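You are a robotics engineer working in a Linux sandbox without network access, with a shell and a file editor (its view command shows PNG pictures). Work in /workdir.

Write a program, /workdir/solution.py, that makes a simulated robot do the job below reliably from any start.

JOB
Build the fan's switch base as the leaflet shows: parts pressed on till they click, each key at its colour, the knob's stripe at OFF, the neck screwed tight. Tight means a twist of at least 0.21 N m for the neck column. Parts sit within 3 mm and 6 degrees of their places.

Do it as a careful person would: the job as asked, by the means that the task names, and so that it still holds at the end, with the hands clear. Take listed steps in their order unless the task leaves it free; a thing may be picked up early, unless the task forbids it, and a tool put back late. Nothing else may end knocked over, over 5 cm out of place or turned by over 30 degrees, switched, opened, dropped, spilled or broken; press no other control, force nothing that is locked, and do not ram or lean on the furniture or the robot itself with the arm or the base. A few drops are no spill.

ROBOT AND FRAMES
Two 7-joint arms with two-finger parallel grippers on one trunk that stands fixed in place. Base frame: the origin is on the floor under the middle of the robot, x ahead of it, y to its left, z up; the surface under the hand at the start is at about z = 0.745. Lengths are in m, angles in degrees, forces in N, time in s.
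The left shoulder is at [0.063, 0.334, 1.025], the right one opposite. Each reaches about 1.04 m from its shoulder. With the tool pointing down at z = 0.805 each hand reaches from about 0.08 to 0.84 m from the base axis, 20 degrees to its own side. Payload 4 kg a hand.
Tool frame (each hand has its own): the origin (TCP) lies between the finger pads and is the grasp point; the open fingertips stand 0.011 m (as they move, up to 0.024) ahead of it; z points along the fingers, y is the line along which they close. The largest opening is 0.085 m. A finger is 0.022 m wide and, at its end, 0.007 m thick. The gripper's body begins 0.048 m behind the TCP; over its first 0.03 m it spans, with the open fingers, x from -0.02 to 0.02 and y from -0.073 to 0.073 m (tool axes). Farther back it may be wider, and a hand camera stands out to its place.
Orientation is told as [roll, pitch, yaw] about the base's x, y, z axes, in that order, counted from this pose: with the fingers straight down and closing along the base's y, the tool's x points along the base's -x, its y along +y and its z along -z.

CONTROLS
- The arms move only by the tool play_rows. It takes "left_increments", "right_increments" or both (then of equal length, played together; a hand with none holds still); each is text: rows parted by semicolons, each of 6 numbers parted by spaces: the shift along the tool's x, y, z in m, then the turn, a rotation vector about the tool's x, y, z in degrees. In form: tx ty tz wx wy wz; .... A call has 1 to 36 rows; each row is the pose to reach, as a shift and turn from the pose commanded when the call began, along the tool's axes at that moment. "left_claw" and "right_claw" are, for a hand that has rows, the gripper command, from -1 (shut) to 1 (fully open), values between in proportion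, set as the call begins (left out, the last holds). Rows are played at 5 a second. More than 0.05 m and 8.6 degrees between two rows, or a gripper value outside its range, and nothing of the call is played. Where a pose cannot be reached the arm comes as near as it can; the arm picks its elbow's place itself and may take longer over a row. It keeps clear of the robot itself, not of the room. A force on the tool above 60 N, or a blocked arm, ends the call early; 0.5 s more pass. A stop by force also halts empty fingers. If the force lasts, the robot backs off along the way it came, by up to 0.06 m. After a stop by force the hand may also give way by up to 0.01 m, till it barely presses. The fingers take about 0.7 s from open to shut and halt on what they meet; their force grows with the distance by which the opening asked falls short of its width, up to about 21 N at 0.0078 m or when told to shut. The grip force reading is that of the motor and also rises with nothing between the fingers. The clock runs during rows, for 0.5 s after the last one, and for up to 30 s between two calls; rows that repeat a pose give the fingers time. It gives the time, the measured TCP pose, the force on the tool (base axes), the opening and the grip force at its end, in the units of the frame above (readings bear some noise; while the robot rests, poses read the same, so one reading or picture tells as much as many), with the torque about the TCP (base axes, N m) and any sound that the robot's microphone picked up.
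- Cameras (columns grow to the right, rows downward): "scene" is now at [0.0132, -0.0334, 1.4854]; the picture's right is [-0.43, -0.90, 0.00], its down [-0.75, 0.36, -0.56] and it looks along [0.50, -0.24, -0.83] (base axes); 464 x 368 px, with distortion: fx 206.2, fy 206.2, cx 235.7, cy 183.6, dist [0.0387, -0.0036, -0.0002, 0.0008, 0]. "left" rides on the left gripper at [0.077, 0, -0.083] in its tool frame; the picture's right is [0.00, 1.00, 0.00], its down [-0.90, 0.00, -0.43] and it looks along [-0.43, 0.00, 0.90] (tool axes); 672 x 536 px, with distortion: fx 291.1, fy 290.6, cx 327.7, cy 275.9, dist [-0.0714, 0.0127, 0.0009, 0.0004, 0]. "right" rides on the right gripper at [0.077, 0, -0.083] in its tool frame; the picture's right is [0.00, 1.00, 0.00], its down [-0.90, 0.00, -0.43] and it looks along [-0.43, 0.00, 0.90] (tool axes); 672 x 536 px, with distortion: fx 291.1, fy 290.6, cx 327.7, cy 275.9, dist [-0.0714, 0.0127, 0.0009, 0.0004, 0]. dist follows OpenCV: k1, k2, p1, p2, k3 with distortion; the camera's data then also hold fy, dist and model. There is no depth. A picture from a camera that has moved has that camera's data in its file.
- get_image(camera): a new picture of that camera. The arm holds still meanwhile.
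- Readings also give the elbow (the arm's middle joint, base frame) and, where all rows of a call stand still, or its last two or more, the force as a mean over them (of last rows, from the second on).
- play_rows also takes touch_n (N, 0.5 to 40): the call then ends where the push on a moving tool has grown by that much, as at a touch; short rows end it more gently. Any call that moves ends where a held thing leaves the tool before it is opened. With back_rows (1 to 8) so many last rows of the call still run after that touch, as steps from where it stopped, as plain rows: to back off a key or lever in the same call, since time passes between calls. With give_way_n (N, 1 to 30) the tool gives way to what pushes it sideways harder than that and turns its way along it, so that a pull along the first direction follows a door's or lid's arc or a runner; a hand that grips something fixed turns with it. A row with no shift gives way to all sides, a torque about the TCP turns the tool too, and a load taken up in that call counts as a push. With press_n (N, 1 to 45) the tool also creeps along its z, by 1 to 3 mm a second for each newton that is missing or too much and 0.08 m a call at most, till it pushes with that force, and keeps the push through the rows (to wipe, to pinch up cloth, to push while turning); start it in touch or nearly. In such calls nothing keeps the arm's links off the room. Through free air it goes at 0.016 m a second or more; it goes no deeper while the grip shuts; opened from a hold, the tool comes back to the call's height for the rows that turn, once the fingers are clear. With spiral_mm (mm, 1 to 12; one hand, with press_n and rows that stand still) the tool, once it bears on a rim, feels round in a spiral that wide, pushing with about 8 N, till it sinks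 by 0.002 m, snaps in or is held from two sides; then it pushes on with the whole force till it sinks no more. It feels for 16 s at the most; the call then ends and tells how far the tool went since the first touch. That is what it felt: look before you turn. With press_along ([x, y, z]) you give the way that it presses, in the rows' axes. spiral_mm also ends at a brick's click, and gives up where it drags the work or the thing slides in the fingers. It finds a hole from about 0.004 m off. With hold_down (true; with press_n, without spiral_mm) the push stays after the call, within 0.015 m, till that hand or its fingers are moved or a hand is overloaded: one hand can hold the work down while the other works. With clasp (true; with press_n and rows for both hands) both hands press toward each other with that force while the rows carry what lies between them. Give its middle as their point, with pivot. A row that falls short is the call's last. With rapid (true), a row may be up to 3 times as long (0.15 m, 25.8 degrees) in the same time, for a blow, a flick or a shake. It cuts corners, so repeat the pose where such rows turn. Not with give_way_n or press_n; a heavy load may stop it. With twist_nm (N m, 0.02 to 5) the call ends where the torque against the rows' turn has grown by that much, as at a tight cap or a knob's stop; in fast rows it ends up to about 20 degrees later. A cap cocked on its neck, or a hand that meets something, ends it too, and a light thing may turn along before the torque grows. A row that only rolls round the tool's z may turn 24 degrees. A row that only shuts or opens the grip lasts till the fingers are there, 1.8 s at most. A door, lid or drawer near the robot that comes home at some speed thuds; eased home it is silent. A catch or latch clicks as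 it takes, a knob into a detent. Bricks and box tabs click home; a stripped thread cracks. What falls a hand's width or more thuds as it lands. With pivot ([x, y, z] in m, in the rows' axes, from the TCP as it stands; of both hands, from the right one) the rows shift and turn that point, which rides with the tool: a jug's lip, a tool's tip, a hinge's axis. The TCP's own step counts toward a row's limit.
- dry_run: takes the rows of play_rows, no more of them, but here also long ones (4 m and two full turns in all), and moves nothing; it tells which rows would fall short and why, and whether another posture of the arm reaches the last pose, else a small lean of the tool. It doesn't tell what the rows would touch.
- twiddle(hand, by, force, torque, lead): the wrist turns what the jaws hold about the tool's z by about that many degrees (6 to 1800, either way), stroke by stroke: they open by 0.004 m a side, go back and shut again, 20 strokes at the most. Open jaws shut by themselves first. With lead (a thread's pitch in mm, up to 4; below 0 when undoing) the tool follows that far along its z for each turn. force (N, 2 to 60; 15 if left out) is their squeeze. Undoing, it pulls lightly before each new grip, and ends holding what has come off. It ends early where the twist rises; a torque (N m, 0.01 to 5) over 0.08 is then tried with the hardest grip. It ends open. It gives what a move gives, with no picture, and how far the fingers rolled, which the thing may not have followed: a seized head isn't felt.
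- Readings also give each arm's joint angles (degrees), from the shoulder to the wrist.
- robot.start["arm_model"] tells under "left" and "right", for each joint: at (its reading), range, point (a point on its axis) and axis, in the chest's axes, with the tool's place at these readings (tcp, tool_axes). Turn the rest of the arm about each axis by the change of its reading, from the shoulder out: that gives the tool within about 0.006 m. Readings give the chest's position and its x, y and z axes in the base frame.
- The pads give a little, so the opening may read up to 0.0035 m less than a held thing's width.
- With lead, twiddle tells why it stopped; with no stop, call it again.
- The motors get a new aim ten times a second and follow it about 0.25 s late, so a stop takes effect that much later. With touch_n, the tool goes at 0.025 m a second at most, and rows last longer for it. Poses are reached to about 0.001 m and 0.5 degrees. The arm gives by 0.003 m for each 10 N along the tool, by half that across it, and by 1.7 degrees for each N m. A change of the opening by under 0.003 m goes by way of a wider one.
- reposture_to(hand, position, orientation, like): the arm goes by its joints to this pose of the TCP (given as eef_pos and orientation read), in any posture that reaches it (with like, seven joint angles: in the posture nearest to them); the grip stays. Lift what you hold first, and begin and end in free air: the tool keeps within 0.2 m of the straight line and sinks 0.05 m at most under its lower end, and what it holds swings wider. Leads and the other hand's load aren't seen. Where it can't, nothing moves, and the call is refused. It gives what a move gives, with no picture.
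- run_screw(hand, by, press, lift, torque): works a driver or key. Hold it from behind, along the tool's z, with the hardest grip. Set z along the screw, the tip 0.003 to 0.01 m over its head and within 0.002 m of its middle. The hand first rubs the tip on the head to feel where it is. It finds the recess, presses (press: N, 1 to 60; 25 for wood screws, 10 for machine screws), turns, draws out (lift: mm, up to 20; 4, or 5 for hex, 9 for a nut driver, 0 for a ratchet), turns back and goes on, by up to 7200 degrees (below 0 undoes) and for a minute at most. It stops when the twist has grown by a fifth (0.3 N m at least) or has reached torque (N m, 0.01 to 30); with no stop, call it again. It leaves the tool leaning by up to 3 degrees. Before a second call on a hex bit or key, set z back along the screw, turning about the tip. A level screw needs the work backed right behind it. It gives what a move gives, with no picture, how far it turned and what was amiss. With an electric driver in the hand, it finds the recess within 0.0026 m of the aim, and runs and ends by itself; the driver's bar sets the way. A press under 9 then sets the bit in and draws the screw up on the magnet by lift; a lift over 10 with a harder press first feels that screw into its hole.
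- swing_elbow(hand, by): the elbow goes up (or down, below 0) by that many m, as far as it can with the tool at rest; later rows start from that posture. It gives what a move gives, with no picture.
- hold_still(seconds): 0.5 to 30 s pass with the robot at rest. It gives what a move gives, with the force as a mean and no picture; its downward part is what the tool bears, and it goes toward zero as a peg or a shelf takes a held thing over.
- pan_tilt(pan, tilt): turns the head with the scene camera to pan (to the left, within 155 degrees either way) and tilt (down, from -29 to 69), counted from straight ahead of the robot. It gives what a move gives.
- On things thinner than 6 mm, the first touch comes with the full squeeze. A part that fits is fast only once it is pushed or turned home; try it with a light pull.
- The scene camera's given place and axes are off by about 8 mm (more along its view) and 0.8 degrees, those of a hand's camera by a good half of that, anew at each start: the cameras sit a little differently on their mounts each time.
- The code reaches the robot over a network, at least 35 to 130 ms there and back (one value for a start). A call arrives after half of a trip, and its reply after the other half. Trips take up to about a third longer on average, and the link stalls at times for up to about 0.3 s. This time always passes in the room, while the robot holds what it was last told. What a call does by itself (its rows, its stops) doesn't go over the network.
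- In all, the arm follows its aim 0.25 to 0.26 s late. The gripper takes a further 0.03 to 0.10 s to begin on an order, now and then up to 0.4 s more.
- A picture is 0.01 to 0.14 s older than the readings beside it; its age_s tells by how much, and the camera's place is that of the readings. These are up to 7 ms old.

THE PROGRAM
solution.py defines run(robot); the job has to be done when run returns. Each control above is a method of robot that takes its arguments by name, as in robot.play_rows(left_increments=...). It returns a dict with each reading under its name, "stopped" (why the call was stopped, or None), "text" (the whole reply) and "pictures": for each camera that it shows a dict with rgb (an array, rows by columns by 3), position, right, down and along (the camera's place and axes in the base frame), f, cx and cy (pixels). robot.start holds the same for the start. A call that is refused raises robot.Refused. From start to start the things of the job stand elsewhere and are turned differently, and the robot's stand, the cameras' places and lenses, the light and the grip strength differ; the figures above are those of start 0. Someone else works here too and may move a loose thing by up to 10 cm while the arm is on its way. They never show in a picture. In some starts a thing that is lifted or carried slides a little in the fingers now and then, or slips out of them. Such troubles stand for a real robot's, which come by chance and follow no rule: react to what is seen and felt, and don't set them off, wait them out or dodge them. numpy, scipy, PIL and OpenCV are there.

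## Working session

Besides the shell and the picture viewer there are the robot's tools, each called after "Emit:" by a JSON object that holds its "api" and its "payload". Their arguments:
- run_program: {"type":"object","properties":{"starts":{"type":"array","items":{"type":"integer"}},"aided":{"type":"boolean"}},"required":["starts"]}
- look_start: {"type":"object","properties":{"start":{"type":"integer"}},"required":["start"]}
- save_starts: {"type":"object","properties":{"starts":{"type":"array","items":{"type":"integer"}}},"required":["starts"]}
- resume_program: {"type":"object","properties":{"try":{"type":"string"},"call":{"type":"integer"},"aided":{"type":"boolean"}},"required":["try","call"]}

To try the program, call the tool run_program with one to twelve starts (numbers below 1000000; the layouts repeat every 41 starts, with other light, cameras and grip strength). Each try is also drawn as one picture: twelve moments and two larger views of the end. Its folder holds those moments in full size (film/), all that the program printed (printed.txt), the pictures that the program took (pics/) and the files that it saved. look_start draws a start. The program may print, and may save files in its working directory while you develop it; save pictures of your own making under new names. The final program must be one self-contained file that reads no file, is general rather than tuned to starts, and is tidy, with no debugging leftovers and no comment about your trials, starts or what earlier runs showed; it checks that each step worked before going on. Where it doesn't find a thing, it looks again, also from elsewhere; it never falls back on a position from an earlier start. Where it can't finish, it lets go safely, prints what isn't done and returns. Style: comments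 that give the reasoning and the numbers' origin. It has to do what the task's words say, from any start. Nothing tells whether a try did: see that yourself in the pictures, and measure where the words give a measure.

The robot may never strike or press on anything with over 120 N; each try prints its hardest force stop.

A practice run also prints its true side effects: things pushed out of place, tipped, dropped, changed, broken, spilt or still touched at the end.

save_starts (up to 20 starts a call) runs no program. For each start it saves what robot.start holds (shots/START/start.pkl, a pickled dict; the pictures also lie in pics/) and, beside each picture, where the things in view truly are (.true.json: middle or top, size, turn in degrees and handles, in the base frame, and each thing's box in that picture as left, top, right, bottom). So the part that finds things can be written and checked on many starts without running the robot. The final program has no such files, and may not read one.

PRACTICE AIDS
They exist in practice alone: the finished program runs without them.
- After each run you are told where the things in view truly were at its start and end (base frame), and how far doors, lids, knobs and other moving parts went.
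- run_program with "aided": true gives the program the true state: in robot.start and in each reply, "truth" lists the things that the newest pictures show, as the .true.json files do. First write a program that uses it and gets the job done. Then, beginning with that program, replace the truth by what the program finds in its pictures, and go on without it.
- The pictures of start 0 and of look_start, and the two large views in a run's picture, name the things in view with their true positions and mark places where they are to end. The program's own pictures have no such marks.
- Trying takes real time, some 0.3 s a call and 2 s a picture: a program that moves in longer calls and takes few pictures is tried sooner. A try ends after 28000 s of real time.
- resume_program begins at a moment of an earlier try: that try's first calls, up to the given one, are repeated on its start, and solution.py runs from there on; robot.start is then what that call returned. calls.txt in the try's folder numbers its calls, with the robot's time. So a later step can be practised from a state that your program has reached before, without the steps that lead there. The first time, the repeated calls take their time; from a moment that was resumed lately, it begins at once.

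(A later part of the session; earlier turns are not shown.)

Emit:
{"api": "run_program", "payload": {"starts": [51,55,57,61,62,69], "aided": true}}

```text
start 51: the program ran to its end; ended at 695 s after 294 calls; force stops 0; side effects: none; picture: runs/032_start51/film.png
truly, at the start (base frame, m): iron ballast weight middle [0.491, -0.403, 0.756], turned -34.0 degrees; top panel middle [0.736, -0.623, 0.764], turned 112.0 degrees; capacitor middle [0.564, -0.155, 0.763], turned 178.0 degrees; key switch block middle [0.762, -0.162, 0.774], turned 155.0 degrees; clockwork timer middle [0.774, -0.021, 0.774], turned -61.0 degrees; neck column middle [0.577, -0.058, 0.796], turned 143.0 degrees; speed key middle [0.601, -0.661, 0.761], turned 76.0 degrees; speed key middle [0.535, -0.508, 0.752], turned 99.0 degrees; speed key middle [0.522, -0.684, 0.752], turned -45.0 degrees; speed key middle [0.579, -0.576, 0.761], turned -109.0 degrees; timer knob middle [0.606, -0.206, 0.762], turned 76.0 degrees; lamp lens middle [0.774, -0.268, 0.761], turned -33.0 degrees; yellow t-shirt middle [0.661, 0.158, 0.777], its own corners (two of the hem, then the upper outer ends) [[0.64, 0.215, 0.746], [0.687, 0.165, 0.746], [0.651, 0.052, 0.749], [0.625, 0.13, 0.746]], the middle of its top edge [0.628, 0.143, 0.804], 18% lying open; desk fan foot middle [0.713, -0.38, 0.785], turned -90.0 degrees; switch parts board middle [0.713, -0.38, 0.749], turned -90.0 degrees
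truly, at the end (base frame, m): iron ballast weight middle [0.739, -0.334, 0.775], turned -90.0 degrees; top panel middle [0.714, -0.38, 0.794], turned -90.0 degrees; capacitor middle [0.712, -0.38, 0.777], turned 90.0 degrees; key switch block middle [0.671, -0.38, 0.785], turned -90.0 degrees; clockwork timer middle [0.733, -0.432, 0.785], turned -91.0 degrees; neck column middle [0.753, -0.38, 0.847], turned 102.0 degrees; speed key middle [0.668, -0.336, 0.805], turned 90.0 degrees; speed key middle [0.668, -0.365, 0.805], turned 90.0 degrees; speed key middle [0.668, -0.394, 0.805], turned -90.0 degrees; speed key middle [0.668, -0.423, 0.805], turned -89.0 degrees; timer knob middle [0.733, -0.436, 0.804], turned -89.0 degrees; lamp lens middle [0.734, -0.328, 0.801], turned -38.0 degrees; desk fan foot middle [0.713, -0.38, 0.785], turned -90.0 degrees; switch parts board middle [0.713, -0.38, 0.749], turned -90.0 degrees
The switch base is built.

start 55: the program ran to its end; ended at 657 s after 288 calls; force stops 0; side effects: none; picture: runs/032_start55/film.png
truly, at the start (base frame, m): iron ballast weight middle [0.618, -0.117, 0.765], turned 52.0 degrees; top panel middle [0.712, -0.52, 0.764], turned -2.0 degrees; capacitor middle [0.485, -0.004, 0.757], turned -107.0 degrees; key switch block middle [0.882, 0.029, 0.771], turned 35.0 degrees; clockwork timer middle [0.578, 0.039, 0.774], turned 21.0 degrees; neck column middle [0.736, -0.049, 0.796], turned 36.0 degrees; speed key middle [0.426, -0.408, 0.752], turned -50.0 degrees; speed key middle [0.589, -0.419, 0.761], turned 50.0 degrees; speed key middle [0.522, -0.595, 0.752], turned -52.0 degrees; speed key middle [0.579, -0.47, 0.761], turned -171.0 degrees; timer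 knob middle [0.527, -0.192, 0.753], turned -128.0 degrees; lamp lens middle [0.509, -0.241, 0.752], turned -51.0 degrees; yellow t-shirt middle [0.661, 0.258, 0.777], its own corners (two of the hem, then the upper outer ends) [[0.64, 0.315, 0.746], [0.687, 0.265, 0.746], [0.651, 0.152, 0.749], [0.625, 0.23, 0.746]], the middle of its top edge [0.628, 0.243, 0.804], 18% lying open; desk fan foot middle [0.713, -0.28, 0.785], turned -90.0 degrees; switch parts board middle [0.713, -0.28, 0.749], turned -90.0 degrees
truly, at the end (base frame, m): top panel middle [0.713, -0.279, 0.794], turned -90.0 degrees; key switch block middle [0.671, -0.28, 0.785], turned -90.0 degrees; clockwork timer middle [0.733, -0.332, 0.785], turned -89.0 degrees; neck column middle [0.753, -0.28, 0.847], turned -11.0 degrees; speed key middle [0.668, -0.236, 0.805], turned -90.0 degrees; speed key middle [0.668, -0.265, 0.805], turned 91.0 degrees; speed key middle [0.668, -0.294, 0.805], turned -89.0 degrees; speed key middle [0.668, -0.323, 0.805], turned -90.0 degrees; timer knob middle [0.733, -0.336, 0.804], turned -91.0 degrees; desk fan foot middle [0.713, -0.28, 0.785], turned -90.0 degrees; switch parts board middle [0.713, -0.28, 0.749], turned -90.0 degrees
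The switch base is built.

start 57: the program ran to its end; ended at 755 s after 344 calls; force stops 0; side effects: none; picture: runs/032_start57/film.png
truly, at the start (base frame, m): iron ballast weight middle [0.862, 0.034, 0.756], turned 130.0 degrees; top panel middle [0.661, -0.495, 0.764], turned -90.0 degrees; capacitor middle [0.776, -0.01, 0.751], turned -66.0 degrees; key switch block middle [0.603, -0.03, 0.774], turned -87.0 degrees; clockwork timer middle [0.479, -0.082, 0.774], turned -133.0 degrees; neck column middle [0.556, 0.069, 0.796], turned 30.0 degrees; speed key middle [0.47, -0.569, 0.76], turned -133.0 degrees; speed key middle [0.505, -0.375, 0.761], turned 12.0 degrees; speed key middle [0.489, -0.721, 0.752], turned 117.0 degrees; speed key middle [0.486, -0.472, 0.761], turned -169.0 degrees; timer knob middle [0.56, -0.148, 0.762], turned -13.0 degrees; lamp lens middle [0.42, -0.378, 0.752], turned 60.0 degrees; yellow t-shirt middle [0.561, 0.258, 0.777], its own corners (two of the hem, then the upper outer ends) [[0.54, 0.315, 0.746], [0.587, 0.265, 0.746], [0.551, 0.152, 0.749], [0.525, 0.23, 0.746]], the middle of its top edge [0.528, 0.243, 0.804], 18% lying open; desk fan foot middle [0.613, -0.28, 0.785], turned -90.0 degrees
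truly, at the end (base frame, m): iron ballast weight middle [0.639, -0.234, 0.775], turned 90.0 degrees; top panel middle [0.614, -0.281, 0.794], turned -90.0 degrees; capacitor middle [0.611, -0.28, 0.777], turned 90.0 degrees; key switch block middle [0.571, -0.28, 0.785], turned -90.0 degrees; clockwork timer middle [0.633, -0.332, 0.786], turned -91.0 degrees; neck column middle [0.653, -0.28, 0.847], turned -22.0 degrees; speed key middle [0.568, -0.236, 0.805], turned -90.0 degrees; speed key middle [0.568, -0.265, 0.805], turned 90.0 degrees; speed key middle [0.568, -0.294, 0.805], turned 90.0 degrees; speed key middle [0.568, -0.323, 0.805], turned -90.0 degrees; timer knob middle [0.633, -0.336, 0.805], turned -86.0 degrees; lamp lens middle [0.634, -0.229, 0.801], turned 94.0 degrees; desk fan foot middle [0.613, -0.28, 0.785], turned -90.0 degrees; switch parts board middle [0.613, -0.28, 0.749], turned -90.0 degrees; yellow t-shirt middle [0.561, 0.258, 0.777], its own corners (two of the hem, then the upper outer ends) [[0.54, 0.315, 0.746], [0.587, 0.265, 0.746], [0.551, 0.152, 0.749], [0.525, 0.23, 0.746]], the middle of its top edge [0.528, 0.243, 0.804], 18% lying open
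weight: the arm did not get where it should (out of reach)
capacitor: it slipped out of the fingers
The switch base is built.

start 61: the program ran to its end; ended at 855 s after 382 calls; force stops 0; side effects: none; picture: runs/032_start61/film.png
truly, at the start (base frame, m): iron ballast weight middle [0.79, -0.062, 0.765], turned 107.0 degrees; top panel middle [0.753, -0.62, 0.764], turned -112.0 degrees; capacitor middle [0.557, -0.219, 0.762], turned 170.0 degrees; key switch block middle [0.506, -0.011, 0.755], turned 27.0 degrees; clockwork timer middle [0.632, -0.028, 0.774], turned 52.0 degrees; neck column middle [0.649, -0.112, 0.796], turned 45.0 degrees; speed key middle [0.476, -0.434, 0.752], turned 89.0 degrees; speed key middle [0.601, -0.354, 0.761], turned -41.0 degrees; speed key middle [0.507, -0.539, 0.752], turned 129.0 degrees; speed key middle [0.532, -0.437, 0.752], turned -65.0 degrees; timer knob middle [0.547, -0.126, 0.753], turned -118.0 degrees; lamp lens middle [0.527, -0.288, 0.752], turned 146.0 degrees; yellow t-shirt middle [0.661, 0.258, 0.777], its own corners (two of the hem, then the upper outer ends) [[0.64, 0.315, 0.746], [0.687, 0.265, 0.746], [0.651, 0.152, 0.749], [0.625, 0.23, 0.746]], the middle of its top edge [0.628, 0.243, 0.804], 18% lying open; desk fan foot middle [0.713, -0.28, 0.785], turned -90.0 degrees
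truly, at the end (base frame, m): iron ballast weight middle [0.74, -0.234, 0.775], turned 90.0 degrees; top panel middle [0.714, -0.28, 0.794], turned -90.0 degrees; key switch block middle [0.671, -0.28, 0.785], turned -90.0 degrees; clockwork timer middle [0.733, -0.332, 0.785], turned -90.0 degrees; neck column middle [0.753, -0.28, 0.847], turned 24.0 degrees; speed key middle [0.668, -0.236, 0.805], turned 90.0 degrees; speed key middle [0.668, -0.265, 0.805], turned -90.0 degrees; speed key middle [0.668, -0.294, 0.805], turned 90.0 degrees; speed key middle [0.669, -0.323, 0.805], turned -90.0 degrees; timer knob middle [0.733, -0.336, 0.804], turned -89.0 degrees; desk fan foot middle [0.713, -0.28, 0.785], turned -90.0 degrees; switch parts board middle [0.713, -0.28, 0.749], turned -90.0 degrees
weight: it is no longer where it was
weight: it slipped out of the fingers
panel: it slipped out of the fingers
The switch base is built.

start 62: the program ran to its end; ended at 1147 s after 626 calls; force stops 0; side effects: none; picture: runs/032_start62/film.png
truly, at the start (base frame, m): iron ballast weight middle [0.722, -0.083, 0.765], turned 3.0 degrees; top panel middle [0.723, -0.54, 0.764], turned -12.0 degrees; key switch block middle [0.634, 0.056, 0.774], turned -125.0 degrees; clockwork timer middle [0.76, 0.027, 0.774], turned -168.0 degrees; neck column middle [0.519, -0.155, 0.787], turned 39.0 degrees; speed key middle [0.486, -0.474, 0.752], turned 14.0 degrees; speed key middle [0.58, -0.409, 0.761], turned 69.0 degrees; speed key middle [0.607, -0.672, 0.752], turned 133.0 degrees; speed key middle [0.555, -0.556, 0.752], turned 73.0 degrees; timer knob middle [0.59, -0.242, 0.762], turned -57.0 degrees; lamp lens middle [0.53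, -0.269, 0.752], turned 72.0 degrees; yellow t-shirt middle [0.661, 0.258, 0.777], its own corners (two of the hem, then the upper outer ends) [[0.64, 0.315, 0.746], [0.687, 0.265, 0.746], [0.651, 0.152, 0.749], [0.625, 0.23, 0.746]], the middle of its top edge [0.628, 0.243, 0.804], 18% lying open; desk fan foot middle [0.713, -0.28, 0.785], turned -90.0 degrees; switch parts board middle [0.713, -0.28, 0.749], turned -90.0 degrees
truly, at the end (base frame, m): iron ballast weight middle [0.737, -0.235, 0.775], turned -90.0 degrees; top panel middle [0.712, -0.281, 0.794], turned -89.0 degrees; key switch block middle [0.67, -0.281, 0.784], turned -89.0 degrees; clockwork timer middle [0.732, -0.333, 0.785], turned -89.0 degrees; neck column middle [0.752, -0.281, 0.847], turned 3.0 degrees; speed key middle [0.666, -0.238, 0.805], turned 90.0 degrees; speed key middle [0.667, -0.267, 0.805], turned 91.0 degrees; speed key middle [0.607, -0.672, 0.752], turned 133.0 degrees; speed key middle [0.667, -0.325, 0.805], turned 90.0 degrees; timer knob middle [0.59, -0.242, 0.762], turned -57.0 degrees; lamp lens middle [0.53, -0.269, 0.752], turned 72.0 degrees; desk fan foot middle [0.712, -0.281, 0.785], turned -89.0 degrees; switch parts board middle [0.713, -0.28, 0.749], turned -90.0 degrees
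white key: it does not click
white key: the arm has no way to there
white key: the arm has no way to there
white key: the arm has no way to there
white key: the arm has no way to there
white key: the arm has no way to there
white key: the arm has no way to there
white key: the arm has no way to there
white key: the arm has no way to there
white key: the arm has no way to there
white key: the arm has no way to there
white key: the arm has no way to there
white key: the arm has no way to there
white key: the arm has no way to there
Stopped: the white key could not be fitted.
Not fitted: white key, yellow key, knob, lens.

start 69: the program ran to its end; ended at 780 s after 355 calls; force stops 0; side effects: none; picture: runs/032_start69/film.png
truly, at the start (base frame, m): iron ballast weight middle [0.813, -0.018, 0.765], turned -8.0 degrees; top panel middle [0.672, -0.646, 0.764], turned -97.0 degrees; capacitor middle [0.521, -0.115, 0.757], turned -44.0 degrees; key switch block middle [0.728, -0.034, 0.774], turned -113.0 degrees; clockwork timer middle [0.688, 0.069, 0.774], turned 19.0 degrees; neck column middle [0.518, -0.192, 0.787], turned 8.0 degrees; speed key middle [0.482, -0.515, 0.752], turned 131.0 degrees; speed key middle [0.577, -0.335, 0.761], turned 110.0 degrees; speed key middle [0.482, -0.582, 0.752], turned 18.0 degrees; speed key middle [0.565, -0.445, 0.758], turned 152.0 degrees; timer knob middle [0.52, 0.007, 0.753], turned 94.0 degrees; lamp lens middle [0.53, -0.247, 0.752], turned 30.0 degrees; desk fan foot middle [0.713, -0.28, 0.785], turned -90.0 degrees; switch parts board middle [0.713, -0.28, 0.749], turned -90.0 degrees; yellow t-shirt middle [0.661, 0.258, 0.777], its own corners (two of the hem, then the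 upper outer ends) [[0.64, 0.315, 0.746], [0.687, 0.265, 0.746], [0.651, 0.152, 0.749], [0.625, 0.23, 0.746]], the middle of its top edge [0.628, 0.243, 0.804], 18% lying open
truly, at the end (base frame, m): iron ballast weight middle [0.736, -0.235, 0.775], turned -90.0 degrees; top panel middle [0.711, -0.281, 0.794], turned -89.0 degrees; capacitor middle [0.709, -0.281, 0.776], turned -90.0 degrees; key switch block middle [0.669, -0.281, 0.785], turned -90.0 degrees; clockwork timer middle [0.731, -0.333, 0.785], turned -90.0 degrees; neck column middle [0.751, -0.28, 0.847], turned 17.0 degrees; speed key middle [0.666, -0.237, 0.805], turned 91.0 degrees; speed key middle [0.666, -0.266, 0.805], turned 91.0 degrees; speed key middle [0.666, -0.295, 0.805], turned 90.0 degrees; speed key middle [0.666, -0.324, 0.805], turned -90.0 degrees; timer knob middle [0.732, -0.337, 0.804], turned -86.0 degrees; lamp lens middle [0.73, -0.228, 0.801], turned 59.0 degrees; desk fan foot middle [0.711, -0.281, 0.785], turned -90.0 degrees; switch parts board middle [0.713, -0.28, 0.749], turned -90.0 degrees
timer: the fingers met something on their way down
The switch base is built.
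```

```bash
cd /workdir; grep -n "===\|!!!" runs/032_start62/steps.txt | head -40
```

```text
36: 21    35 === weight
71: 40   102 === capacitor
122: 70   151 === switch block
153: 86   177 === timer
202:115   235 === panel
236:133   267 === neck
271:153   426 === red key
301:168   451 === blue key
366:207   518 === white key
486:280   641 !!! white key: it does not click
541:318   702 !!! white key: the arm has no way to there
571:343   739 !!! white key: the arm has no way to there
601:368   774 !!! white key: the arm has no way to there
632:394   810 !!! white key: the arm has no way to there
662:419   844 !!! white key: the arm has no way to there
693:445   882 !!! white key: the arm has no way to there
723:470   917 !!! white key: the arm has no way to there
754:496   955 !!! white key: the arm has no way to there
785:522   993 !!! white key: the arm has no way to there
815:547  1028 !!! white key: the arm has no way to there
846:573  1067 !!! white key: the arm has no way to there
877:599  1106 !!! white key: the arm has no way to there
907:624  1142 !!! white key: the arm has no way to there
910:625  1145 !!! Stopped: the white key could not be fitted.
913:626  1147 !!! Not fitted: white key, yellow key, knob, lens.
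```

```bash
cd /workdir; sed -n 271,575p runs/032_start62/steps.txt | cut -c1-215 | grep -v "^ *[0-9]* *[0-9]*   picture" | awk 'NR<=250' | cut -c1-200
```

```text
153   426 === red key
153   426  -- take
154   430   play_ x9 {'claw': 1.0} p=[ 476.3 -392.9  824.9] F=[ 0.8 -0.2  0.6] w=84.8 q6,7=25,-90 sw=-11 rk=0.26  
155   430     search red key n=1 w=0.012 -> 0.93 at [ 485.7 -474.4  752.2] yaw 14.1 tilt 3 | ERR [-0.3 -0.4  0.2] dyaw 0.1 true tilt 0
155   430    spot red key same=True at [ 485.7 -474.3  752. ] yaw 14.3 tilt 0 | ERR [-0.3 -0.3  0. ] dyaw 0.3 true tilt 0
155   430    grasp SEAT w=28 open=44 lean=0 skew=0 cost=0.3 tip=[0.  0.  2.5] room=30.0
156   433   play_ x12 {'claw': 0.0352941176470587} p=[ 485.6 -475.8  798.2] F=[ 0.3  0.  -0.1] w=44.0 q6,7=42,-121 sw=-18 rk=0.23  
157   433     search red key n=2 w=0.012 -> 0.86 at [ 485.8 -474.5  751.9] yaw 14.5 tilt 3 | ERR [-0.2 -0.5 -0.1] dyaw 0.5 true tilt 0
157   433    spot red key same=True at [ 485.8 -474.4  752. ] yaw 14.5 tilt 0 | ERR [-0.2 -0.4 -0. ] dyaw 0.5 true tilt 0
158   436   play_ x7 {'touch_n': 4} p=[ 486.3 -474.4  772.6] F=[ 0.9 -1.3  0.5] w=44.0 q6,7=38,-120 sw=-17 rk=0.23  
159   437   play_ x1 {'claw': -1.0} p=[ 486.3 -474.5  772.5] F=[ 0.1  0.  -0.3] w=28.0 q6,7=38,-120 sw=-17 rk=0.23  
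161   438   play_ x4  p=[ 486.3 -474.5  799.1] F=[-0.2  0.2  0.2] w=28.0 q6,7=42,-121 sw=-18 rk=0.23  
161   438  -- seat
162   441   play_ x12  p=[ 664.9 -238.4  866. ] F=[-0.5 -0.5 -1. ] w=28.0 q6,7=68,-92 sw=-8 rk=0.26  
163   444   play_ x9 {'touch_n': 3} p=[ 665.5 -239.2  843.2] F=[0.2 0.9 0. ] w=28.0 q6,7=65,-92 sw=-8 rk=0.26  
164   444    hold ok=True n=44 moved [0. 0. 0.] [0. 0. 0.] at [ 665.5 -239.7  822.7] yaw 90.6 tilt 0 | ERR [-0.5 -0.7 -0.3] dyaw -0.4 true tilt 0
164   444    foot share 0.70 at [ 711.8 -281.3  821.5] yaw -89.3 tilt 0 | ERR [ 0.8 -0.3 -0. ] dyaw -0.3 true tilt 0
165   449   play_ x21 {'touch_n': 3.5} p=[ 665.8 -238.5  826.8] F=[-0.1  0.8  0.2] w=28.0 q6,7=63,-91 sw=-8 rk=0.26 TOUCH row 18 
165   449    peck True off [-0.4 -0.6  1.3]
165   449  -- finish
166   450   play_ x1 {'claw': -0.0117647058823529} p=[ 665.8 -238.5  826.7] F=[0.  0.1 0.5] w=41.9 q6,7=63,-91 sw=-8 rk=0.26  
167   451   play_ x4  p=[ 667.7 -239.7  856.6] F=[-0.3 -1.   0. ] w=41.9 q6,7=67,-92 sw=-9 rk=0.26  
168   451    foot share 0.69 at [ 711.7 -281.1  821.5] yaw -89.3 tilt 0 | ERR [ 0.7 -0.1 -0. ] dyaw -0.3 true tilt 0
168   451    edges 0.86 colours 0.92
168   451    inspect ok apart 1.0 at [ 666.2 -237.2  805. ] yaw 90.5 tilt 0 | ERR [ 0.2  0.8 -1. ] dyaw -0.5 true tilt 0
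168   451 === blue key
168   451  -- take
169   455   play_ x10 {'claw': 1.0} p=[ 535.  -482.1  827.9] F=[-0.1  0.  -0.5] w=84.9 q6,7=23,-66 sw=-6 rk=0.22  
170   455     search blue key n=1 w=0.012 -> 0.91 at [ 555.6 -556.2  752.5] yaw 73.2 tilt 1 | ERR [ 0.6 -0.2  0.5] dyaw 0.2 true tilt 0
170   455    spot blue key same=True at [ 555.7 -556.3  752. ] yaw 73.0 tilt 0 | ERR [ 0.7 -0.3  0. ] dyaw -0.0 true tilt 0
170   455    grasp SEAT w=23 open=39 lean=0 skew=0 cost=2.2 tip=[0.  4.  2.5] room=30.0
171   458   repos x1  p=[ 534.9 -481.9  827.5] F=[ 0.4 -0.2 -0.8] w=84.9 q6,7=28,-40 sw=-19 rk=0.24  
172   461   play_ x12 {'claw': -0.08235294117647063} p=[ 552.2 -554.6  802.3] F=[-0.1  0.5  0.8] w=38.9 q6,7=50,18 sw=-10 rk=0.19  
173   461     search blue key n=2 w=0.012 -> 0.90 at [ 555.5 -556.1  753.1] yaw 73.1 tilt 3 | ERR [ 0.5 -0.1  1.1] dyaw 0.1 true tilt 0
173   461    spot blue key same=True at [ 555.6 -556.1  752. ] yaw 72.9 tilt 0 | ERR [ 0.6 -0.1  0. ] dyaw -0.1 true tilt 0
174   464   play_ x8 {'touch_n': 4} p=[ 551.2 -555.1  772.4] F=[-0.1  0.5 -0.2] w=38.9 q6,7=46,19 sw=-10 rk=0.19  
175   465   play_ x1 {'claw': -1.0} p=[ 551.2 -555.1  772.5] F=[ 1.  -0.2  0.2] w=22.9 q6,7=46,19 sw=-10 rk=0.19  
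177   466   play_ x4  p=[ 551.4 -554.1  798.9] F=[0.1 1.2 0.1] w=22.9 q6,7=49,18 sw=-10 rk=0.19  
177   466  -- seat
178   469   play_ x9  p=[ 663.8 -325.9  868.1] F=[ 0.7 -0.4 -0.4] w=22.9 q6,7=67,7 sw=-9 rk=0.26  
179   471   play_ x9 {'touch_n': 3} p=[ 662.5 -325.2  842.6] F=[-0.4  0.1 -0.5] w=22.9 q6,7=64,7 sw=-9 rk=0.26  
180   471    hold ok=False n=42 moved [-3.9  0.   1.3] [ 0. 10.  0.] at [ 666.5 -325.3  821.9] yaw 90.8 tilt 10 | ERR [ 0.5 -0.3  0.9] dyaw -0.2 true tilt 0
180   471  -- put_down
181   474   play_ x8  p=[ 699.7 -452.2  816.6] F=[-0.7  0.4  0.8] w=22.9 q6,7=91,14 sw=-9 rk=0.23  
182   476   play_ x9 {'touch_n': 3} p=[ 699.6 -449.8  791.6] F=[-0.6 -0.9 -0.2] w=22.9 q6,7=88,14 sw=-9 rk=0.23  
183   478   play_ x16 {'touch_n': 2} p=[ 699.7 -449.6  784.4] F=[ 0.1 -0.6  0.8] w=22.9 q6,7=87,14 sw=-9 rk=0.23 TOUCH row 5  
184   479   play_ x1 {'claw': -0.131764705882353} p=[ 699.7 -449.6  784.4] F=[ 0.   0.1 -0.2] w=37.0 q6,7=87,14 sw=-9 rk=0.23  
185   480   play_ x4  p=[ 699.1 -448.7  815.5] F=[-0.4  0.7  0.4] w=37.0 q6,7=90,14 sw=-9 rk=0.23  
185   480  -- take
186   482   play_ x6 {'claw': 1.0} p=[ 619.6 -449.2  831.1] F=[-0.2 -0.3  0.8] w=85.3 q6,7=33,30 sw=-6 rk=0.23  
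187   482     search blue key n=1 w=0.012 -> 0.92 at [ 698.5 -449.7  761. ] yaw 90.5 tilt 1 | ERR [ 0.5  0.3 -0. ] dyaw 0.5 true tilt 0
187   482    spot blue key same=True at [ 698.5 -449.6  761. ] yaw 90.6 tilt 0 | ERR [0.5 0.4 0. ] dyaw 0.6 true tilt 0
187   482    grasp SEAT w=23 open=39 lean=0 skew=0 cost=0.3 tip=[0.  0.  2.5] room=30.0
188   484   play_ x5 {'claw': -0.08235294117647063} p=[ 699.6 -449.6  812.7] F=[ 0.6  0.2 -0.4] w=38.8 q6,7=68,19 sw=-13 rk=0.24  
189   484     search blue key n=2 w=0.012 -> 0.92 at [ 698.3 -449.8  761.9] yaw 90.4 tilt 1 | ERR [0.3 0.2 0.9] dyaw 0.4 true tilt 0
189   484    spot blue key same=True at [ 698.5 -449.7  761. ] yaw 90.5 tilt 0 | ERR [ 0.5  0.3 -0. ] dyaw 0.5 true tilt 0
190   487   play_ x8 {'touch_n': 4} p=[ 699.2 -450.5  780.2] F=[ 0.3  1.2 -0.8] w=38.8 q6,7=65,19 sw=-12 rk=0.24  
191   488   play_ x1 {'claw': -1.0} p=[ 699.4 -450.4  780.6] F=[0.3 0.2 0. ] w=22.6 q6,7=65,19 sw=-12 rk=0.24  
193   490   play_ x4  p=[ 697.8 -449.7  806.1] F=[-1.1  0.7 -0.4] w=22.6 q6,7=67,19 sw=-12 rk=0.24  
193   490  -- seat
194   492   play_ x7  p=[ 667.6 -325.4  867. ] F=[-0.9  0.4  0.1] w=22.6 q6,7=68,9 sw=-13 rk=0.26  
195   494   play_ x9 {'touch_n': 3} p=[ 667.4 -323.8  841.1] F=[ 0.5 -0.8 -0.4] w=22.6 q6,7=65,9 sw=-12 rk=0.26  
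196   494    hold ok=True n=34 moved [-0.6  0.   0.5] [0. 2. 0.] at [ 666.6 -323.8  821. ] yaw 90.5 tilt 2 | ERR [ 0.6 -0.8 -1. ] dyaw 0.5 true tilt 0
196   494    foot share 0.61 at [ 711.9 -281.2  821.5] yaw -89.4 tilt 0 | ERR [ 0.9 -0.2 -0. ] dyaw -0.4 true tilt 0
197   499   play_ x21 {'touch_n': 3.5} p=[ 669.1 -325.   825.8] F=[ 0.1 -0.2  1.9] w=22.6 q6,7=66,9 sw=-13 rk=0.26 TOUCH row 18 
197   499    peck True off [0.3 0.1 0.7]
197   499  -- finish
198   500   play_ x1 {'claw': -0.32705882352941185} p=[ 669.5 -323.9  825.8] F=[-0.1  0.3 -0.4] w=28.6 q6,7=67,9 sw=-13 rk=0.26  
199   501   play_ x4  p=[ 668.8 -323.9  856. ] F=[0.8 0.  0.5] w=28.6 q6,7=70,8 sw=-13 rk=0.26  
200   501    foot share 0.57 at [ 711.7 -281.2  821.5] yaw -89.3 tilt 0 | ERR [ 0.7 -0.2  0. ] dyaw -0.3 true tilt 0
200   501    edges 0.66 colours 0.81
200   501    inspect ok apart 1.1 at [ 666.4 -324.8  805. ] yaw 90.6 tilt 0 | ERR [-0.6  0.2 -1. ] dyaw -0.4 true tilt 0
200   501  -- click_together
201   504   play_ x6  p=[ 667.7 -280.9  853.3] F=[-0.4 -0.3  0.9] w=28.6 q6,7=66,5 sw=-12 rk=0.26  
202   506   play_ x4 {'claw': 0.8823529411764706} p=[ 667.  -281.9  852.5] F=[ 0.7  0.2 -0.1] w=80.8 q6,7=66,5 sw=-12 rk=0.26  
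203   508   play_ x4  p=[ 666.1 -281.1  831.9] F=[0.5 0.4 0.3] w=80.8 q6,7=64,5 sw=-12 rk=0.26  
204   510   play_ x12 {'touch_n': 1.5} p=[ 666.4 -282.   826. ] F=[ 1.1 -0.1  0.3] w=80.8 q6,7=63,5 sw=-12 rk=0.26 TOUCH row 8  
205   513   play_ x14 {'touch_n': np.float64(19.7)} p=[ 666.7 -282.1  825.8] F=[-1.4 -0.4  3.1] w=80.8 q6,7=63,5 sw=-12 rk=0.26 TOUCH row 13 
206   517   play_ x15 {'touch_n': np.float64(22.9)} p=[ 666.6 -282.   823.4] F=[-9.2 -0.6 22.8] w=84.0 q6,7=62,5 sw=-12 rk=0.26  {'heard': 'snap, snap'}
206   517    push 2 sprung False
207   518   play_ x4  p=[ 666.9 -283.2  841.3] F=[-0.1 -0.3 -0.1] w=80.4 q6,7=64,5 sw=-12 rk=0.26  
207   518 === white key
207   518  -- take
208   521   play_ x9 {'claw': 1.0} p=[ 499.5 -408.   828.9] F=[0.  0.  0.1] w=85.2 q6,7=19,30 sw=-2 rk=0.22  
209   521     search white key n=1 w=0.012 -> 0.93 at [ 580.1 -408.5  762.3] yaw 69.2 tilt 1 | ERR [0.1 0.5 1.3] dyaw 0.2 true tilt 0
209   521    spot white key same=True at [ 580.3 -408.6  761. ] yaw 69.1 tilt 0 | ERR [0.3 0.4 0. ] dyaw 0.1 true tilt 0
209   521    grasp SEAT w=28 open=44 lean=0 skew=0 cost=0.3 tip=[0.  0.  2.5] room=30.0
210   524   play_ x11 {'claw': 0.0352941176470587} p=[ 580.3 -408.9  810.5] F=[ 1.1  0.  -0.7] w=44.5 q6,7=48,74 sw=5 rk=0.21  
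211   524     search white key n=2 w=0.012 -> 0.95 at [ 580.2 -408.6  762.1] yaw 68.9 tilt 1 | ERR [0.2 0.4 1.1] dyaw -0.1 true tilt 0
211   524    spot white key same=True at [ 580.3 -408.8  761. ] yaw 69.3 tilt 0 | ERR [0.3 0.2 0. ] dyaw 0.3 true tilt 0
212   527   play_ x8 {'touch_n': 4} p=[ 580.2 -408.8  780. ] F=[ 0.2  0.3 -0.9] w=44.5 q6,7=44,74 sw=5 rk=0.21  
213   528   play_ x1 {'claw': -1.0} p=[ 580.2 -408.8  780.1] F=[-0.1 -0.1 -0.8] w=27.8 q6,7=44,74 sw=5 rk=0.21  
215   530   play_ x4  p=[ 580.9 -409.2  806.5] F=[-0.7 -1.2  0.6] w=27.8 q6,7=48,74 sw=5 rk=0.21  
215   530  -- seat
216   532   play_ x10  p=[ 666.7 -266.7  864.1] F=[-1.2 -0.3  0.7] w=27.8 q6,7=67,79 sw=10 rk=0.26  
217   535   play_ x9 {'touch_n': 3} p=[ 666.4 -267.1  840.7] F=[ 0.3  0.2 -0.4] w=27.8 q6,7=64,78 sw=10 rk=0.26  
218   535    hold ok=False n=38 moved [-1.9  0.   5.5] [ 0. -4.  0.] at [ 666.4 -270.3  816.1] yaw 90.5 tilt 4 | ERR [ 0.4 -3.3 -2.9] dyaw -0.5 true tilt 0
218   535  -- put_down
219   538   play_ x10  p=[ 657.9 -108.2  821.1] F=[-0.9 -0.2  0.3] w=27.8 q6,7=64,68 sw=11 rk=0.26  
220   540   play_ x9 {'touch_n': 3} p=[ 659.5 -109.6  795.9] F=[ 0.5  0.8 -0.7] w=27.8 q6,7=61,67 sw=11 rk=0.26  
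221   542   play_ x16 {'touch_n': 2} p=[ 660.2 -109.   783.1] F=[ 0.2 -0.7  0.7] w=27.8 q6,7=60,67 sw=11 rk=0.26 TOUCH row 8  
222   543   play_ x1 {'claw': -0.016470588235294237} p=[ 660.2 -109.   783. ] F=[-0.1 -0.3  0.4] w=41.8 q6,7=60,67 sw=11 rk=0.26  
223   544   play_ x4  p=[ 660.5 -108.5  812.1] F=[ 0.4  0.5 -1.1] w=41.8 q6,7=63,67 sw=11 rk=0.26  
223   544  -- take
224   546   play_ x4 {'claw': 1.0} p=[ 641.9 -182.7  835.1] F=[-0.3  0.2 -0.3] w=84.7 q6,7=36,72 sw=10 rk=0.26  
225   546     search white key n=1 w=0.012 -> 0.94 at [ 660.4 -107.   760.7] yaw 89.8 tilt 0 | ERR [ 0.4  0.  -0.3] dyaw -0.2 true tilt 0
225   546    spot white key same=False at [ 660.3 -107.   761. ] yaw 89.7 tilt 0 | ERR [ 0.3  0.  -0. ] dyaw -0.3 true tilt 0
225   546    grasp SEAT w=28 open=44 lean=0 skew=0 cost=0.2 tip=[0.  0.  2.5] room=30.0
226   548   play_ x4 {'claw': 0.0352941176470587} p=[ 661.5 -105.2  811.2] F=[-0.3  1.   0.3] w=44.9 q6,7=66,65 sw=9 rk=0.26  
227   548     search white key n=2 w=0.012 -> 0.87 at [ 660.2 -107.1  761.6] yaw 89.9 tilt 1 | ERR [ 0.2 -0.1  0.6] dyaw -0.1 true tilt 0
227   548    spot white key same=True at [ 660.4 -107.   761. ] yaw 89.7 tilt 0 | ERR [ 0.4 -0.   0. ] dyaw -0.3 true tilt 0
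228   551   play_ x8 {'touch_n': 4} p=[ 660.4 -106.6  781.2] F=[ 0.1 -0.6  0.3] w=44.9 q6,7=63,65 sw=9 rk=0.26  
229   552   play_ x1 {'claw': -1.0} p=[ 660.2 -106.6  781.1] F=[-0.3  0.8 -0.8] w=28.0 q6,7=63,65 sw=9 rk=0.26  
231   554   play_ x4  p=[ 659.9 -105.8  806.4] F=[ 0.  -0.1  0.8] w=28.0 q6,7=65,65 sw=9 rk=0.26  
231   554  -- seat
232   556   play_ x8  p=[ 665.6 -267.7  865.2] F=[-0.7  0.   0.3] w=28.0 q6,7=67,79 sw=10 rk=0.26  
233   558   play_ x9 {'touch_n': 3} p=[ 666.  -266.7  842. ] F=[-0.2 -0.6  0.4] w=28.0 q6,7=64,79 sw=10 rk=0.26  
234   558    hold ok=False n=43 moved [0. 0. 3.] [0. 0. 0.] at [ 666.  -267.1  818.9] yaw 90.9 tilt 0 | ERR [ 0.  -0.1 -0.1] dyaw -0.1 true tilt 0
234   558  -- put_down
235   561   play_ x10  p=[ 660.1 -109.1  819.4] F=[-0.6  1.1  0.4] w=28.0 q6,7=67,65 sw=10 rk=0.26  
236   564   play_ x9 {'touch_n': 3} p=[ 659.3 -110.   794.2] F=[ 0.3  0.3 -0.5] w=28.0 q6,7=64,65 sw=9 rk=0.26  
237   566   play_ x16 {'touch_n': 2} p=[ 660.6 -111.2  784.5] F=[0.6 0.3 1.2] w=28.0 q6,7=63,65 sw=9 rk=0.26 TOUCH row 7  
238   567   play_ x1 {'claw': -0.0117647058823529} p=[ 660.6 -111.2  784.5] F=[0.3 0.3 0.1] w=41.4 q6,7=63,65 sw=9 rk=0.26  
239   568   play_ x4  p=[ 659.1 -109.6  814. ] F=[-0.5  1.5  0.3] w=41.4 q6,7=66,65 sw=9 rk=0.26  
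239   568  -- take
240   570   play_ x4 {'claw': 1.0} p=[ 641.6 -181.4  835.4] F=[0.5 0.1 0.4] w=85.2 q6,7=36,72 sw=10 rk=0.26  
241   570     search white key n=1 w=0.012 -> 0.94 at [ 661.1 -112.1  760.4] yaw 89.9 tilt 0 | ERR [ 0.1 -0.1 -0.6] dyaw -0.1 true tilt 0
241   570    spot white key same=True at [ 660.9 -112.2  761. ] yaw 89.9 tilt 0 | ERR [-0.1 -0.2 -0. ] dyaw -0.1 true tilt 0
241   570    grasp SEAT w=28 open=44 lean=0 skew=0 cost=0.2 tip=[0.  0.  2.5] room=30.0
242   573   play_ x4 {'claw': 0.0352941176470587} p=[ 662.1 -111.8  812.3] F=[ 0.5  0.3 -0.8] w=44.4 q6,7=66,65 sw=9 rk=0.26  
243   573     search white key n=2 w=0.012 -> 0.89 at [ 660.9 -112.3  761. ] yaw 89.6 tilt 2 | ERR [-0.1 -0.3  0. ] dyaw -0.4 true tilt 0
243   573    spot white key same=True at [ 660.9 -112.2  761. ] yaw 89.7 tilt 0 | ERR [-0.1 -0.2  0. ] dyaw -0.3 true tilt 0
244   576   play_ x8 {'touch_n': 4} p=[ 661.4 -112.6  780.7] F=[-0.5 -0.3  0.5] w=44.4 q6,7=62,65 sw=9 rk=0.26  
245   577   play_ x1 {'claw': -1.0} p=[ 661.6 -112.7  781. ] F=[-0.1 -0.3  0. ] w=28.1 q6,7=62,65 sw=9 rk=0.26  
247   579   play_ x4  p=[ 661.4 -112.8  805.1] F=[0.8 0.2 0.1] w=28.1 q6,7=65,65 sw=9 rk=0.26  
247   579  -- seat
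248   581   play_ x8  p=[ 668.1 -265.8  867.6] F=[-0.3  0.4  0.5] w=28.1 q6,7=68,79 sw=10 rk=0.26  
249   583   play_ x9 {'touch_n': 3} p=[ 666.4 -268.8  842.5] F=[ 0.7  0.  -0.4] w=28.1 q6,7=65,79 sw=10 rk=0.26  
250   583    hold ok=True n=44 moved [0. 0. 0.] [0. 0. 0.] at [ 666.3 -268.3  822.5] yaw 90.5 tilt 0 | ERR [ 0.3 -0.3 -0.5] dyaw 0.5 true tilt 0
250   583    foot share 0.77 at [ 711.8 -281.4  821.5] yaw -89.3 tilt 0 | ERR [ 0.8 -0.4  0. ] dyaw -0.3 true tilt 0
251   587   play_ x21 {'touch_n': 3.5} p=[ 666.5 -269.6  831.8] F=[0.1 0.1 1.5] w=28.1 q6,7=63,79 sw=10 rk=0.26 TOUCH row 11 
252   589   play_ x15 {'touch_n': 3.5} p=[ 666.  -270.5  831.7] F=[-0.1 -0.2  0.6] w=28.1 q6,7=63,79 sw=10 rk=0.26 TOUCH row 6  
253   592   play_ x17 {'touch_n': 3.5} p=[ 666.5 -267.9  826. ] F=[-0.5 -0.2  0.4] w=28.1 q6,7=63,79 sw=10 rk=0.26 TOUCH row 15 
253   592    peck True off [-0.1  0.1  1. ]
254   594   play_ x10 {'touch_n': np.float64(11.6)} p=[ 666.3 -267.7  825.1] F=[-1.9  1.3  1.6] w=28.1 q6,7=63,79 sw=10 rk=0.26 TOUCH row 8  {'heard': 'snap'}
254   594    push 1 sprung False
254   594  -- finish
255   596   play_ x1 {'claw': -0.009411764705882453} p=[ 665.8 -268.8  824.8] F=[-0.7  0.6 -1. ] w=41.7 q6,7=62,79 sw=10 rk=0.26  {'heard': 'pop'}
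256   597   play_ x4  p=[ 666.3 -267.   856.3] F=[0.1 0.3 0.1] w=41.7 q6,7=66,79 sw=10 rk=0.26  
257   597    foot share 0.76 at [ 711.8 -281.7  821.5] yaw -89.3 tilt 0 | ERR [ 0.8 -0.7  0. ] dyaw -0.3 true tilt 0
257   597    edges 0.74 colours 0.35
257   597    inspect ok apart 0.2 at [ 666.4 -267.8  805. ] yaw 90.8 tilt 0 | ERR [0.4 0.2 0. ] dyaw -0.2 true tilt 0
257   597  -- press_home
258   600   play_ x3  p=[ 666.6 -267.3  868.1] F=[-0.2  0.   0.6] w=41.7 q6,7=68,79 sw=10 rk=0.26  
259   601   play_ x4 {'claw': -1.0} p=[ 666.7 -267.2  864.4] F=[ 0.  -0.9  0.4] w=0.0 q6,7=67,79 sw=10 rk=0.26  
260   602   play_ x4  p=[ 665.6 -268.2  843.5] F=[-0.2 -0.7 -0.1] w=0.0 q6,7=65,79 sw=10 rk=0.26  
261   605   play_ x12 {'touch_n': 1.5} p=[ 665.9 -267.8  836.1] F=[ 0.  -0.1  1.6] w=0.0 q6,7=64,79 sw=10 rk=0.26 TOUCH row 10 
262   608   play_ x11 {'touch_n': np.float64(14.4)} p=[ 666.6 -267.8  836.1] F=[-0.6 -0.4  1.3] w=0.0 q6,7=63,79 sw=10 rk=0.26 TOUCH row 10 
263   611   play_ x13 {'touch_n': np.float64(18.7)} p=[ 666.4 -268.   836. ] F=[-0.9 -0.5  3. ] w=0.0 q6,7=63,79 sw=10 rk=0.26 TOUCH row 13 
263   611    push 0 sprung True
264   612   play_ x4  p=[ 666.8 -267.6  870.6] F=[0.5 0.3 0.7] w=0.0 q6,7=68,79 sw=10 rk=0.26  
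265   612    foot share 0.77 at [ 711.8 -281.6  821.5] yaw -89.3 tilt 0 | ERR [ 0.8 -0.6  0. ] dyaw -0.3 true tilt 0
265   612    edges 0.77 colours 0.35
265   612    inspect ok apart 0.2 at [ 666.6 -267.7  805. ] yaw 90.4 tilt 0 | ERR [-0.4 -0.7  0. ] dyaw -0.6 true tilt 0
266   614   play_ x3  p=[ 665.6 -267.9  865.7] F=[-0.2  0.1 -0.8] w=0.0 q6,7=67,79 sw=10 rk=0.26  
267   616   play_ x4 {'claw': -1.0} p=[ 666.1 -267.1  864.9] F=[-0.1  0.7 -0.3] w=0.0 q6,7=67,79 sw=10 rk=0.26  
268   617   play_ x4  p=[ 667.7 -267.7  843. ] F=[-0.1 -0.4 -0.5] w=0.0 q6,7=64,79 sw=10 rk=0.26  
269   620   play_ x12 {'touch_n': 1.5} p=[ 666.4 -268.9  836.1] F=[-0.3  0.7  0.9] w=0.0 q6,7=63,79 sw=10 rk=0.26 TOUCH row 10 
270   623   play_ x13 {'touch_n': np.float64(19.1)} p=[ 667.1 -267.9  835.9] F=[-0.7 -1.4  1.9] w=0.0 q6,7=63,78 sw=10 rk=0.26 TOUCH row 13 
271   627   play_ x16 {'touch_n': np.float64(24.1)} p=[ 667.3 -268.   835.9] F=[-1.5 -0.4  3.5] w=0.0 q6,7=64,79 sw=11 rk=0.26 TOUCH row 16 
271   627    push 0 sprung True
272   628   play_ x4  p=[ 667.1 -267.4  870.4] F=[0.4 0.1 0.1] w=0.0 q6,7=68,79 sw=11 rk=0.26  
273   628    foot share 0.76 at [ 712.  -281.6  821.5] yaw -89.3 tilt 0 | ERR [ 1.  -0.6  0. ] dyaw -0.3 true tilt 0
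273   628    edges 0.77 colours 0.35
273   628    inspect ok apart 0.2 at [ 666.8 -267.5  805. ] yaw 90.6 tilt 0 | ERR [-0.2 -0.5  0. ] dyaw -0.4 true tilt 0
274   631   play_ x3  p=[ 667.4 -266.3  866.9] F=[0.9 0.8 0.3] w=0.0 q6,7=68,79 sw=11 rk=0.26  
275   632   play_ x4 {'claw': -1.0} p=[ 666.9 -267.7  864.6] F=[-0.1 -0.2  0.2] w=0.0 q6,7=68,79 sw=11 rk=0.26  
276   633   play_ x4  p=[ 667.7 -268.5  842.6] F=[-0.1 -0.8 -0.8] w=0.0 q6,7=65,78 sw=11 rk=0.26  
277   636   play_ x12 {'touch_n': 1.5} p=[ 666.5 -268.1  836. ] F=[-0.2  2.2 -0.1] w=0.0 q6,7=64,78 sw=11 rk=0.26 TOUCH row 9  
278   640   play_ x17 {'touch_n': 26} p=[ 667.9 -268.   835.9] F=[-1.7 -0.6  2.6] w=0.0 q6,7=64,78 sw=11 rk=0.26 TOUCH row 17 
278   640    push 0 sprung True
279   641   play_ x4  p=[ 667.1 -268.8  870.5] F=[0.1 0.  0.4] w=0.0 q6,7=68,79 sw=11 rk=0.26  
280   641    foot share 0.76 at [ 711.9 -281.7  821.5] yaw -89.3 tilt 0 | ERR [-0.1 -0.7  0. ] dyaw -0.3 true tilt 0
280   641    edges 0.76 colours 0.35
280   641    inspect ok apart 0.5 at [ 666.6 -267.4  805. ] yaw 90.1 tilt 0 | ERR [-0.4 -0.4  0. ] dyaw -0.9 true tilt 0
280   641 !!! white key: it does not click
280   641  -- back_off
281   644   play_ x5  p=[ 666.1 -267.2  911.3] F=[ 0.5  0.1 -0.8] w=0.0 q6,7=73,79 sw=11 rk=0.26  
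281   644  -- take
282   646   repos x1  p=[ 666.5 -267.5  912.1] F=[-0.5 -0.3  0. ] w=0.0 q6,7=73,86 sw=-1 rk=0.26  
283   648   play_ x7 {'claw': 1.0} p=[ 665.6 -363.4  848.2] F=[-0.4 -0.9 -1.3] w=85.1 q6,7=73,112 sw=11 rk=0.16  
285   651   play_ x10 {'claw': 1.0} p=[ 666.3 -303.8  903.6] F=[-0.2  0.3  0.1] w=85.1 q6,7=74,80 sw=-7 rk=0.26  
287   654   play_ x6 {'claw': 1.0} p=[ 647.6 -337.3  879.4] F=[-0.5  0.  -0.3] w=85.1 q6,7=44,100 sw=4 rk=0.23  
288   654     search white key n=3 w=0.012 -> 0.35 at [ 666.7 -266.7  805.7] yaw 91.0 tilt 1 | ERR [-0.3  0.3  0.7] dyaw -0.0 true tilt 0 (2.2s)
288   654     search white key n=3 w=0.13 -> 0.35 at [ 666.7 -266.7  805.7] yaw 91.0 tilt 1 | ERR [-0.3  0.3  0.7] dyaw -0.0 true tilt 0 (2.6s)
288   654    spot white key same=False None (4.8s)
289   661   play_ x8 {'claw': 1.0} p=[ 625.9 -340.   979.5] F=[-0.4  0.   0.2] w=85.1 q6,7=57,99 sw=3 rk=0.24  
290   661     search white key n=1 w=0.012 -> 0.35 at [ 666.9 -266.9  804.2] yaw 90.2 tilt 0 | ERR [-0.1  0.1 -0.8] dyaw -0.8 true tilt 0
290   661     search white key n=1 w=0.13 -> 0.35 at [ 666.9 -266.9  804.2] yaw 90.2 tilt 0 | ERR [-0.1  0.1 -0.8] dyaw -0.8 true tilt 0
290   661    spot white key same=False None
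291   663   play_ x6 {'claw': 1.0} p=[ 666.1 -377.5  886.3] F=[-0.7 -0.4  0.2] w=85.1 q6,7=78,112 sw=11 rk=0.15  
292   663     search white key n=1 w=0.012 -> 0.35 at [ 666.6 -266.6  805.3] yaw 90.9 tilt 1 | ERR [-0.4  0.4  0.3] dyaw -0.1 true tilt 0
292   663     search white key n=1 w=0.13 -> 0.35 at [ 666.6 -266.6  805.3] yaw 90.9 tilt 1 | ERR [-0.4  0.4  0.3] dyaw -0.1 true tilt 0
292   663    spot white key same=False None
293   666   play_ x6 {'claw': 1.0} p=[ 667.5 -323.5  931.2] F=[ 0.5 -0.7 -0.2] w=85.1 q6,7=76,90 sw=-0 rk=0.26  
294   666     search white key n=1 w=0.012 -> 0.35 at [ 666.7 -267.4  804.1] yaw 91.2 tilt 2 | ERR [-0.3 -0.4 -0.9] dyaw 0.2 true tilt 0
294   666     search white key n=1 w=0.13 -> 0.35 at [ 666.7 -267.4  804.1] yaw 91.2 tilt 2 | ERR [-0.3 -0.4 -0.9] dyaw 0.2 true tilt 0
294   666    spot white key same=False None
295   670   play_ x17 {'claw': 1.0} p=[ 430.3 -532.8 1038.7] F=[ 0.8 -0.4  0. ] w=85.1 q6,7=76,11 sw=-12 rk=0.17  
297   672   play_ x9 {'claw': 1.0} p=[ 476.4 -278.4 1040. ] F=[ 0.2 -0.5  1.8] w=85.1 q6,7=76,6 sw=-6 rk=0.26  
299   675   play_ x9 {'claw': 1.0} p=[ 360.8  -40.6 1039. ] F=[-0.7  0.1  0.6] w=85.1 q6,7=75,1 sw=-1 rk=0.26  
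301   677   play_ x8 {'claw': 1.0} p=[ 586.8   21.9 1019.1] F=[-0.9  0.4  0.2] w=85.1 q6,7=49,3 sw=-2 rk=0.26  
303   680   play_ x10 {'claw': 1.0} p=[ 694.6 -268.2 1018.7] F=[0.4 0.  0.3] w=85.1 q6,7=50,8 sw=-7 rk=0.26  
305   683   play_ x10 {'claw': 1.0} p=[ 651.7 -575.4 1019.5] F=[0.2 0.  0.5] w=85.1 q6,7=51,12 sw=-12 rk=0.20  
306   683     search white key n=6 w=0 -> 0.00 None
307   687   play_ x8 {'claw': 1.0} p=[ 462.7 -452.1 1039.5] F=[0.2 1.3 1.1] w=85.1 q6,7=76,7 sw=-7 rk=0.22  
309   690   play_ x9 {'claw': 1.0} p=[ 455.9 -192.3 1040.6] F=[-0.1  0.   0.6] w=85.1 q6,7=76,2 sw=-1 rk=0.26  
311   692   play_ x9 {'claw': 1.0} p=[ 291.8   15.6 1040.6] F=[-0.4  0.9 -0.7] w=85.1 q6,7=76,-3 sw=4 rk=0.26  
313   696   play_ x8 {'claw': 1.0} p=[ 504.   122.1 1018.8] F=[ 0.  -0.3  0.1] w=85.1 q6,7=49,-2 sw=4 rk=0.26  
315   698   play_ x10 {'claw': 1.0} p=[ 670.3 -138.2 1020.1] F=[-0.5  0.6  0.6] w=85.1 q6,7=50,2 sw=0 rk=0.26  
317   702   play_ x10 {'claw': 1.0} p=[ 684.8 -446.6 1015.1] F=[-0.1 -0.4  0.8] w=85.1 q6,7=49,6 sw=-4 rk=0.25  
318   702     search white key n=6 w=0 -> 0.29 at [ 258.  -622.5  756.2] yaw 112.7 tilt 90 | ERR [-349.    49.5    4.2] dyaw -20.3 true tilt 0
318   702 !!! white key: the arm has no way to there
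318   702  -- back_off
319   705   play_ x1  p=[ 684.7 -446.8 1016.6] F=[-0.7  0.4  0.4] w=85.1 q6,7=49,6 sw=-4 rk=0.25  
319   705  -- take
320   707   play_ x9 {'claw': 1.0} p=[ 432.9 -532.9 1041.1] F=[ 0.8 -1.   0.7] w=85.1 q6,7=76,6 sw=-6 rk=0.16  
322   710   play_ x9 {'claw': 1.0} p=[ 476.2 -274.9 1038.6] F=[ 0.1 -0.2  0.5] w=85.1 q6,7=75,0 sw=-0 rk=0.26  
324   712   play_ x9 {'claw': 1.0} p=[ 362.8  -40.5 1041.2] F=[0.3 0.3 0.6] w=85.1 q6,7=76,-4 sw=6 rk=0.26  
326   715   play_ x8 {'claw': 1.0} p=[ 589.    20.8 1018. ] F=[-0.4  0.2  0.1] w=85.1 q6,7=50,-4 sw=6 rk=0.26  
328   718   play_ x10 {'claw': 1.0} p=[ 693.2 -267.  1016.2] F=[-0.4 -0.8  0. ] w=85.1 q6,7=50,-0 sw=2 rk=0.26  
330   721   play_ x10 {'claw': 1.0} p=[ 654.1 -575.  1018.2] F=[ 0.9 -0.8  0.3] w=85.1 q6,7=51,4 sw=-3 rk=0.18  
331   721     search white key n=6 w=0 -> 0.00 None
332   724   play_ x8 {'claw': 1.0} p=[ 459.3 -451.1 1038.6] F=[-0.6  0.   0.3] w=85.1 q6,7=75,2 sw=-1 rk=0.22  
334   728   play_ x9 {'claw': 1.0} p=[ 456.  -192.6 1039.1] F=[ 0.7  0.1 -0.3] w=85.1 q6,7=76,-2 sw=5 rk=0.26  
336   730   play_ x9 {'claw': 1.0} p=[ 295.3   11.4 1039.9] F=[-0.2  0.5 -0.3] w=85.1 q6,7=76,-8 sw=10 rk=0.26  
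338   733   play_ x8 {'claw': 1.0} p=[ 501.3  124.7 1016.8] F=[ 0.9  0.7 -0.4] w=85.1 q6,7=50,-10 sw=12 rk=0.26  
340   736   play_ x10 {'claw': 1.0} p=[ 665.3 -137.9 1014.5] F=[ 0.3  0.9 -0.8] w=85.1 q6,7=50,-5 sw=8 rk=0.26  
342   739   play_ x10 {'claw': 1.0} p=[ 686.5 -446.7 1021.1] F=[0.  0.1 0.1] w=85.1 q6,7=49,-1 sw=3 rk=0.23  
343   739     search white key n=6 w=0 -> 0.22 at [ 251.9 -627.   756.3] yaw 82.3 tilt 90 | ERR [-355.1   45.     4.3] dyaw -50.7 true tilt 0
343   739 !!! white key: the arm has no way to there
343   739  -- back_off
344   742   play_ x1  p=[ 686.3 -447.  1021.9] F=[-0.2 -0.2 -0.3] w=85.1 q6,7=49,-1 sw=3 rk=0.23  
344   742  -- take
345   745   play_ x9 {'claw': 1.0} p=[ 432.4 -532.9 1040.9] F=[-1.1  0.2  0.3] w=85.1 q6,7=76,2 sw=-1 rk=0.16  
```

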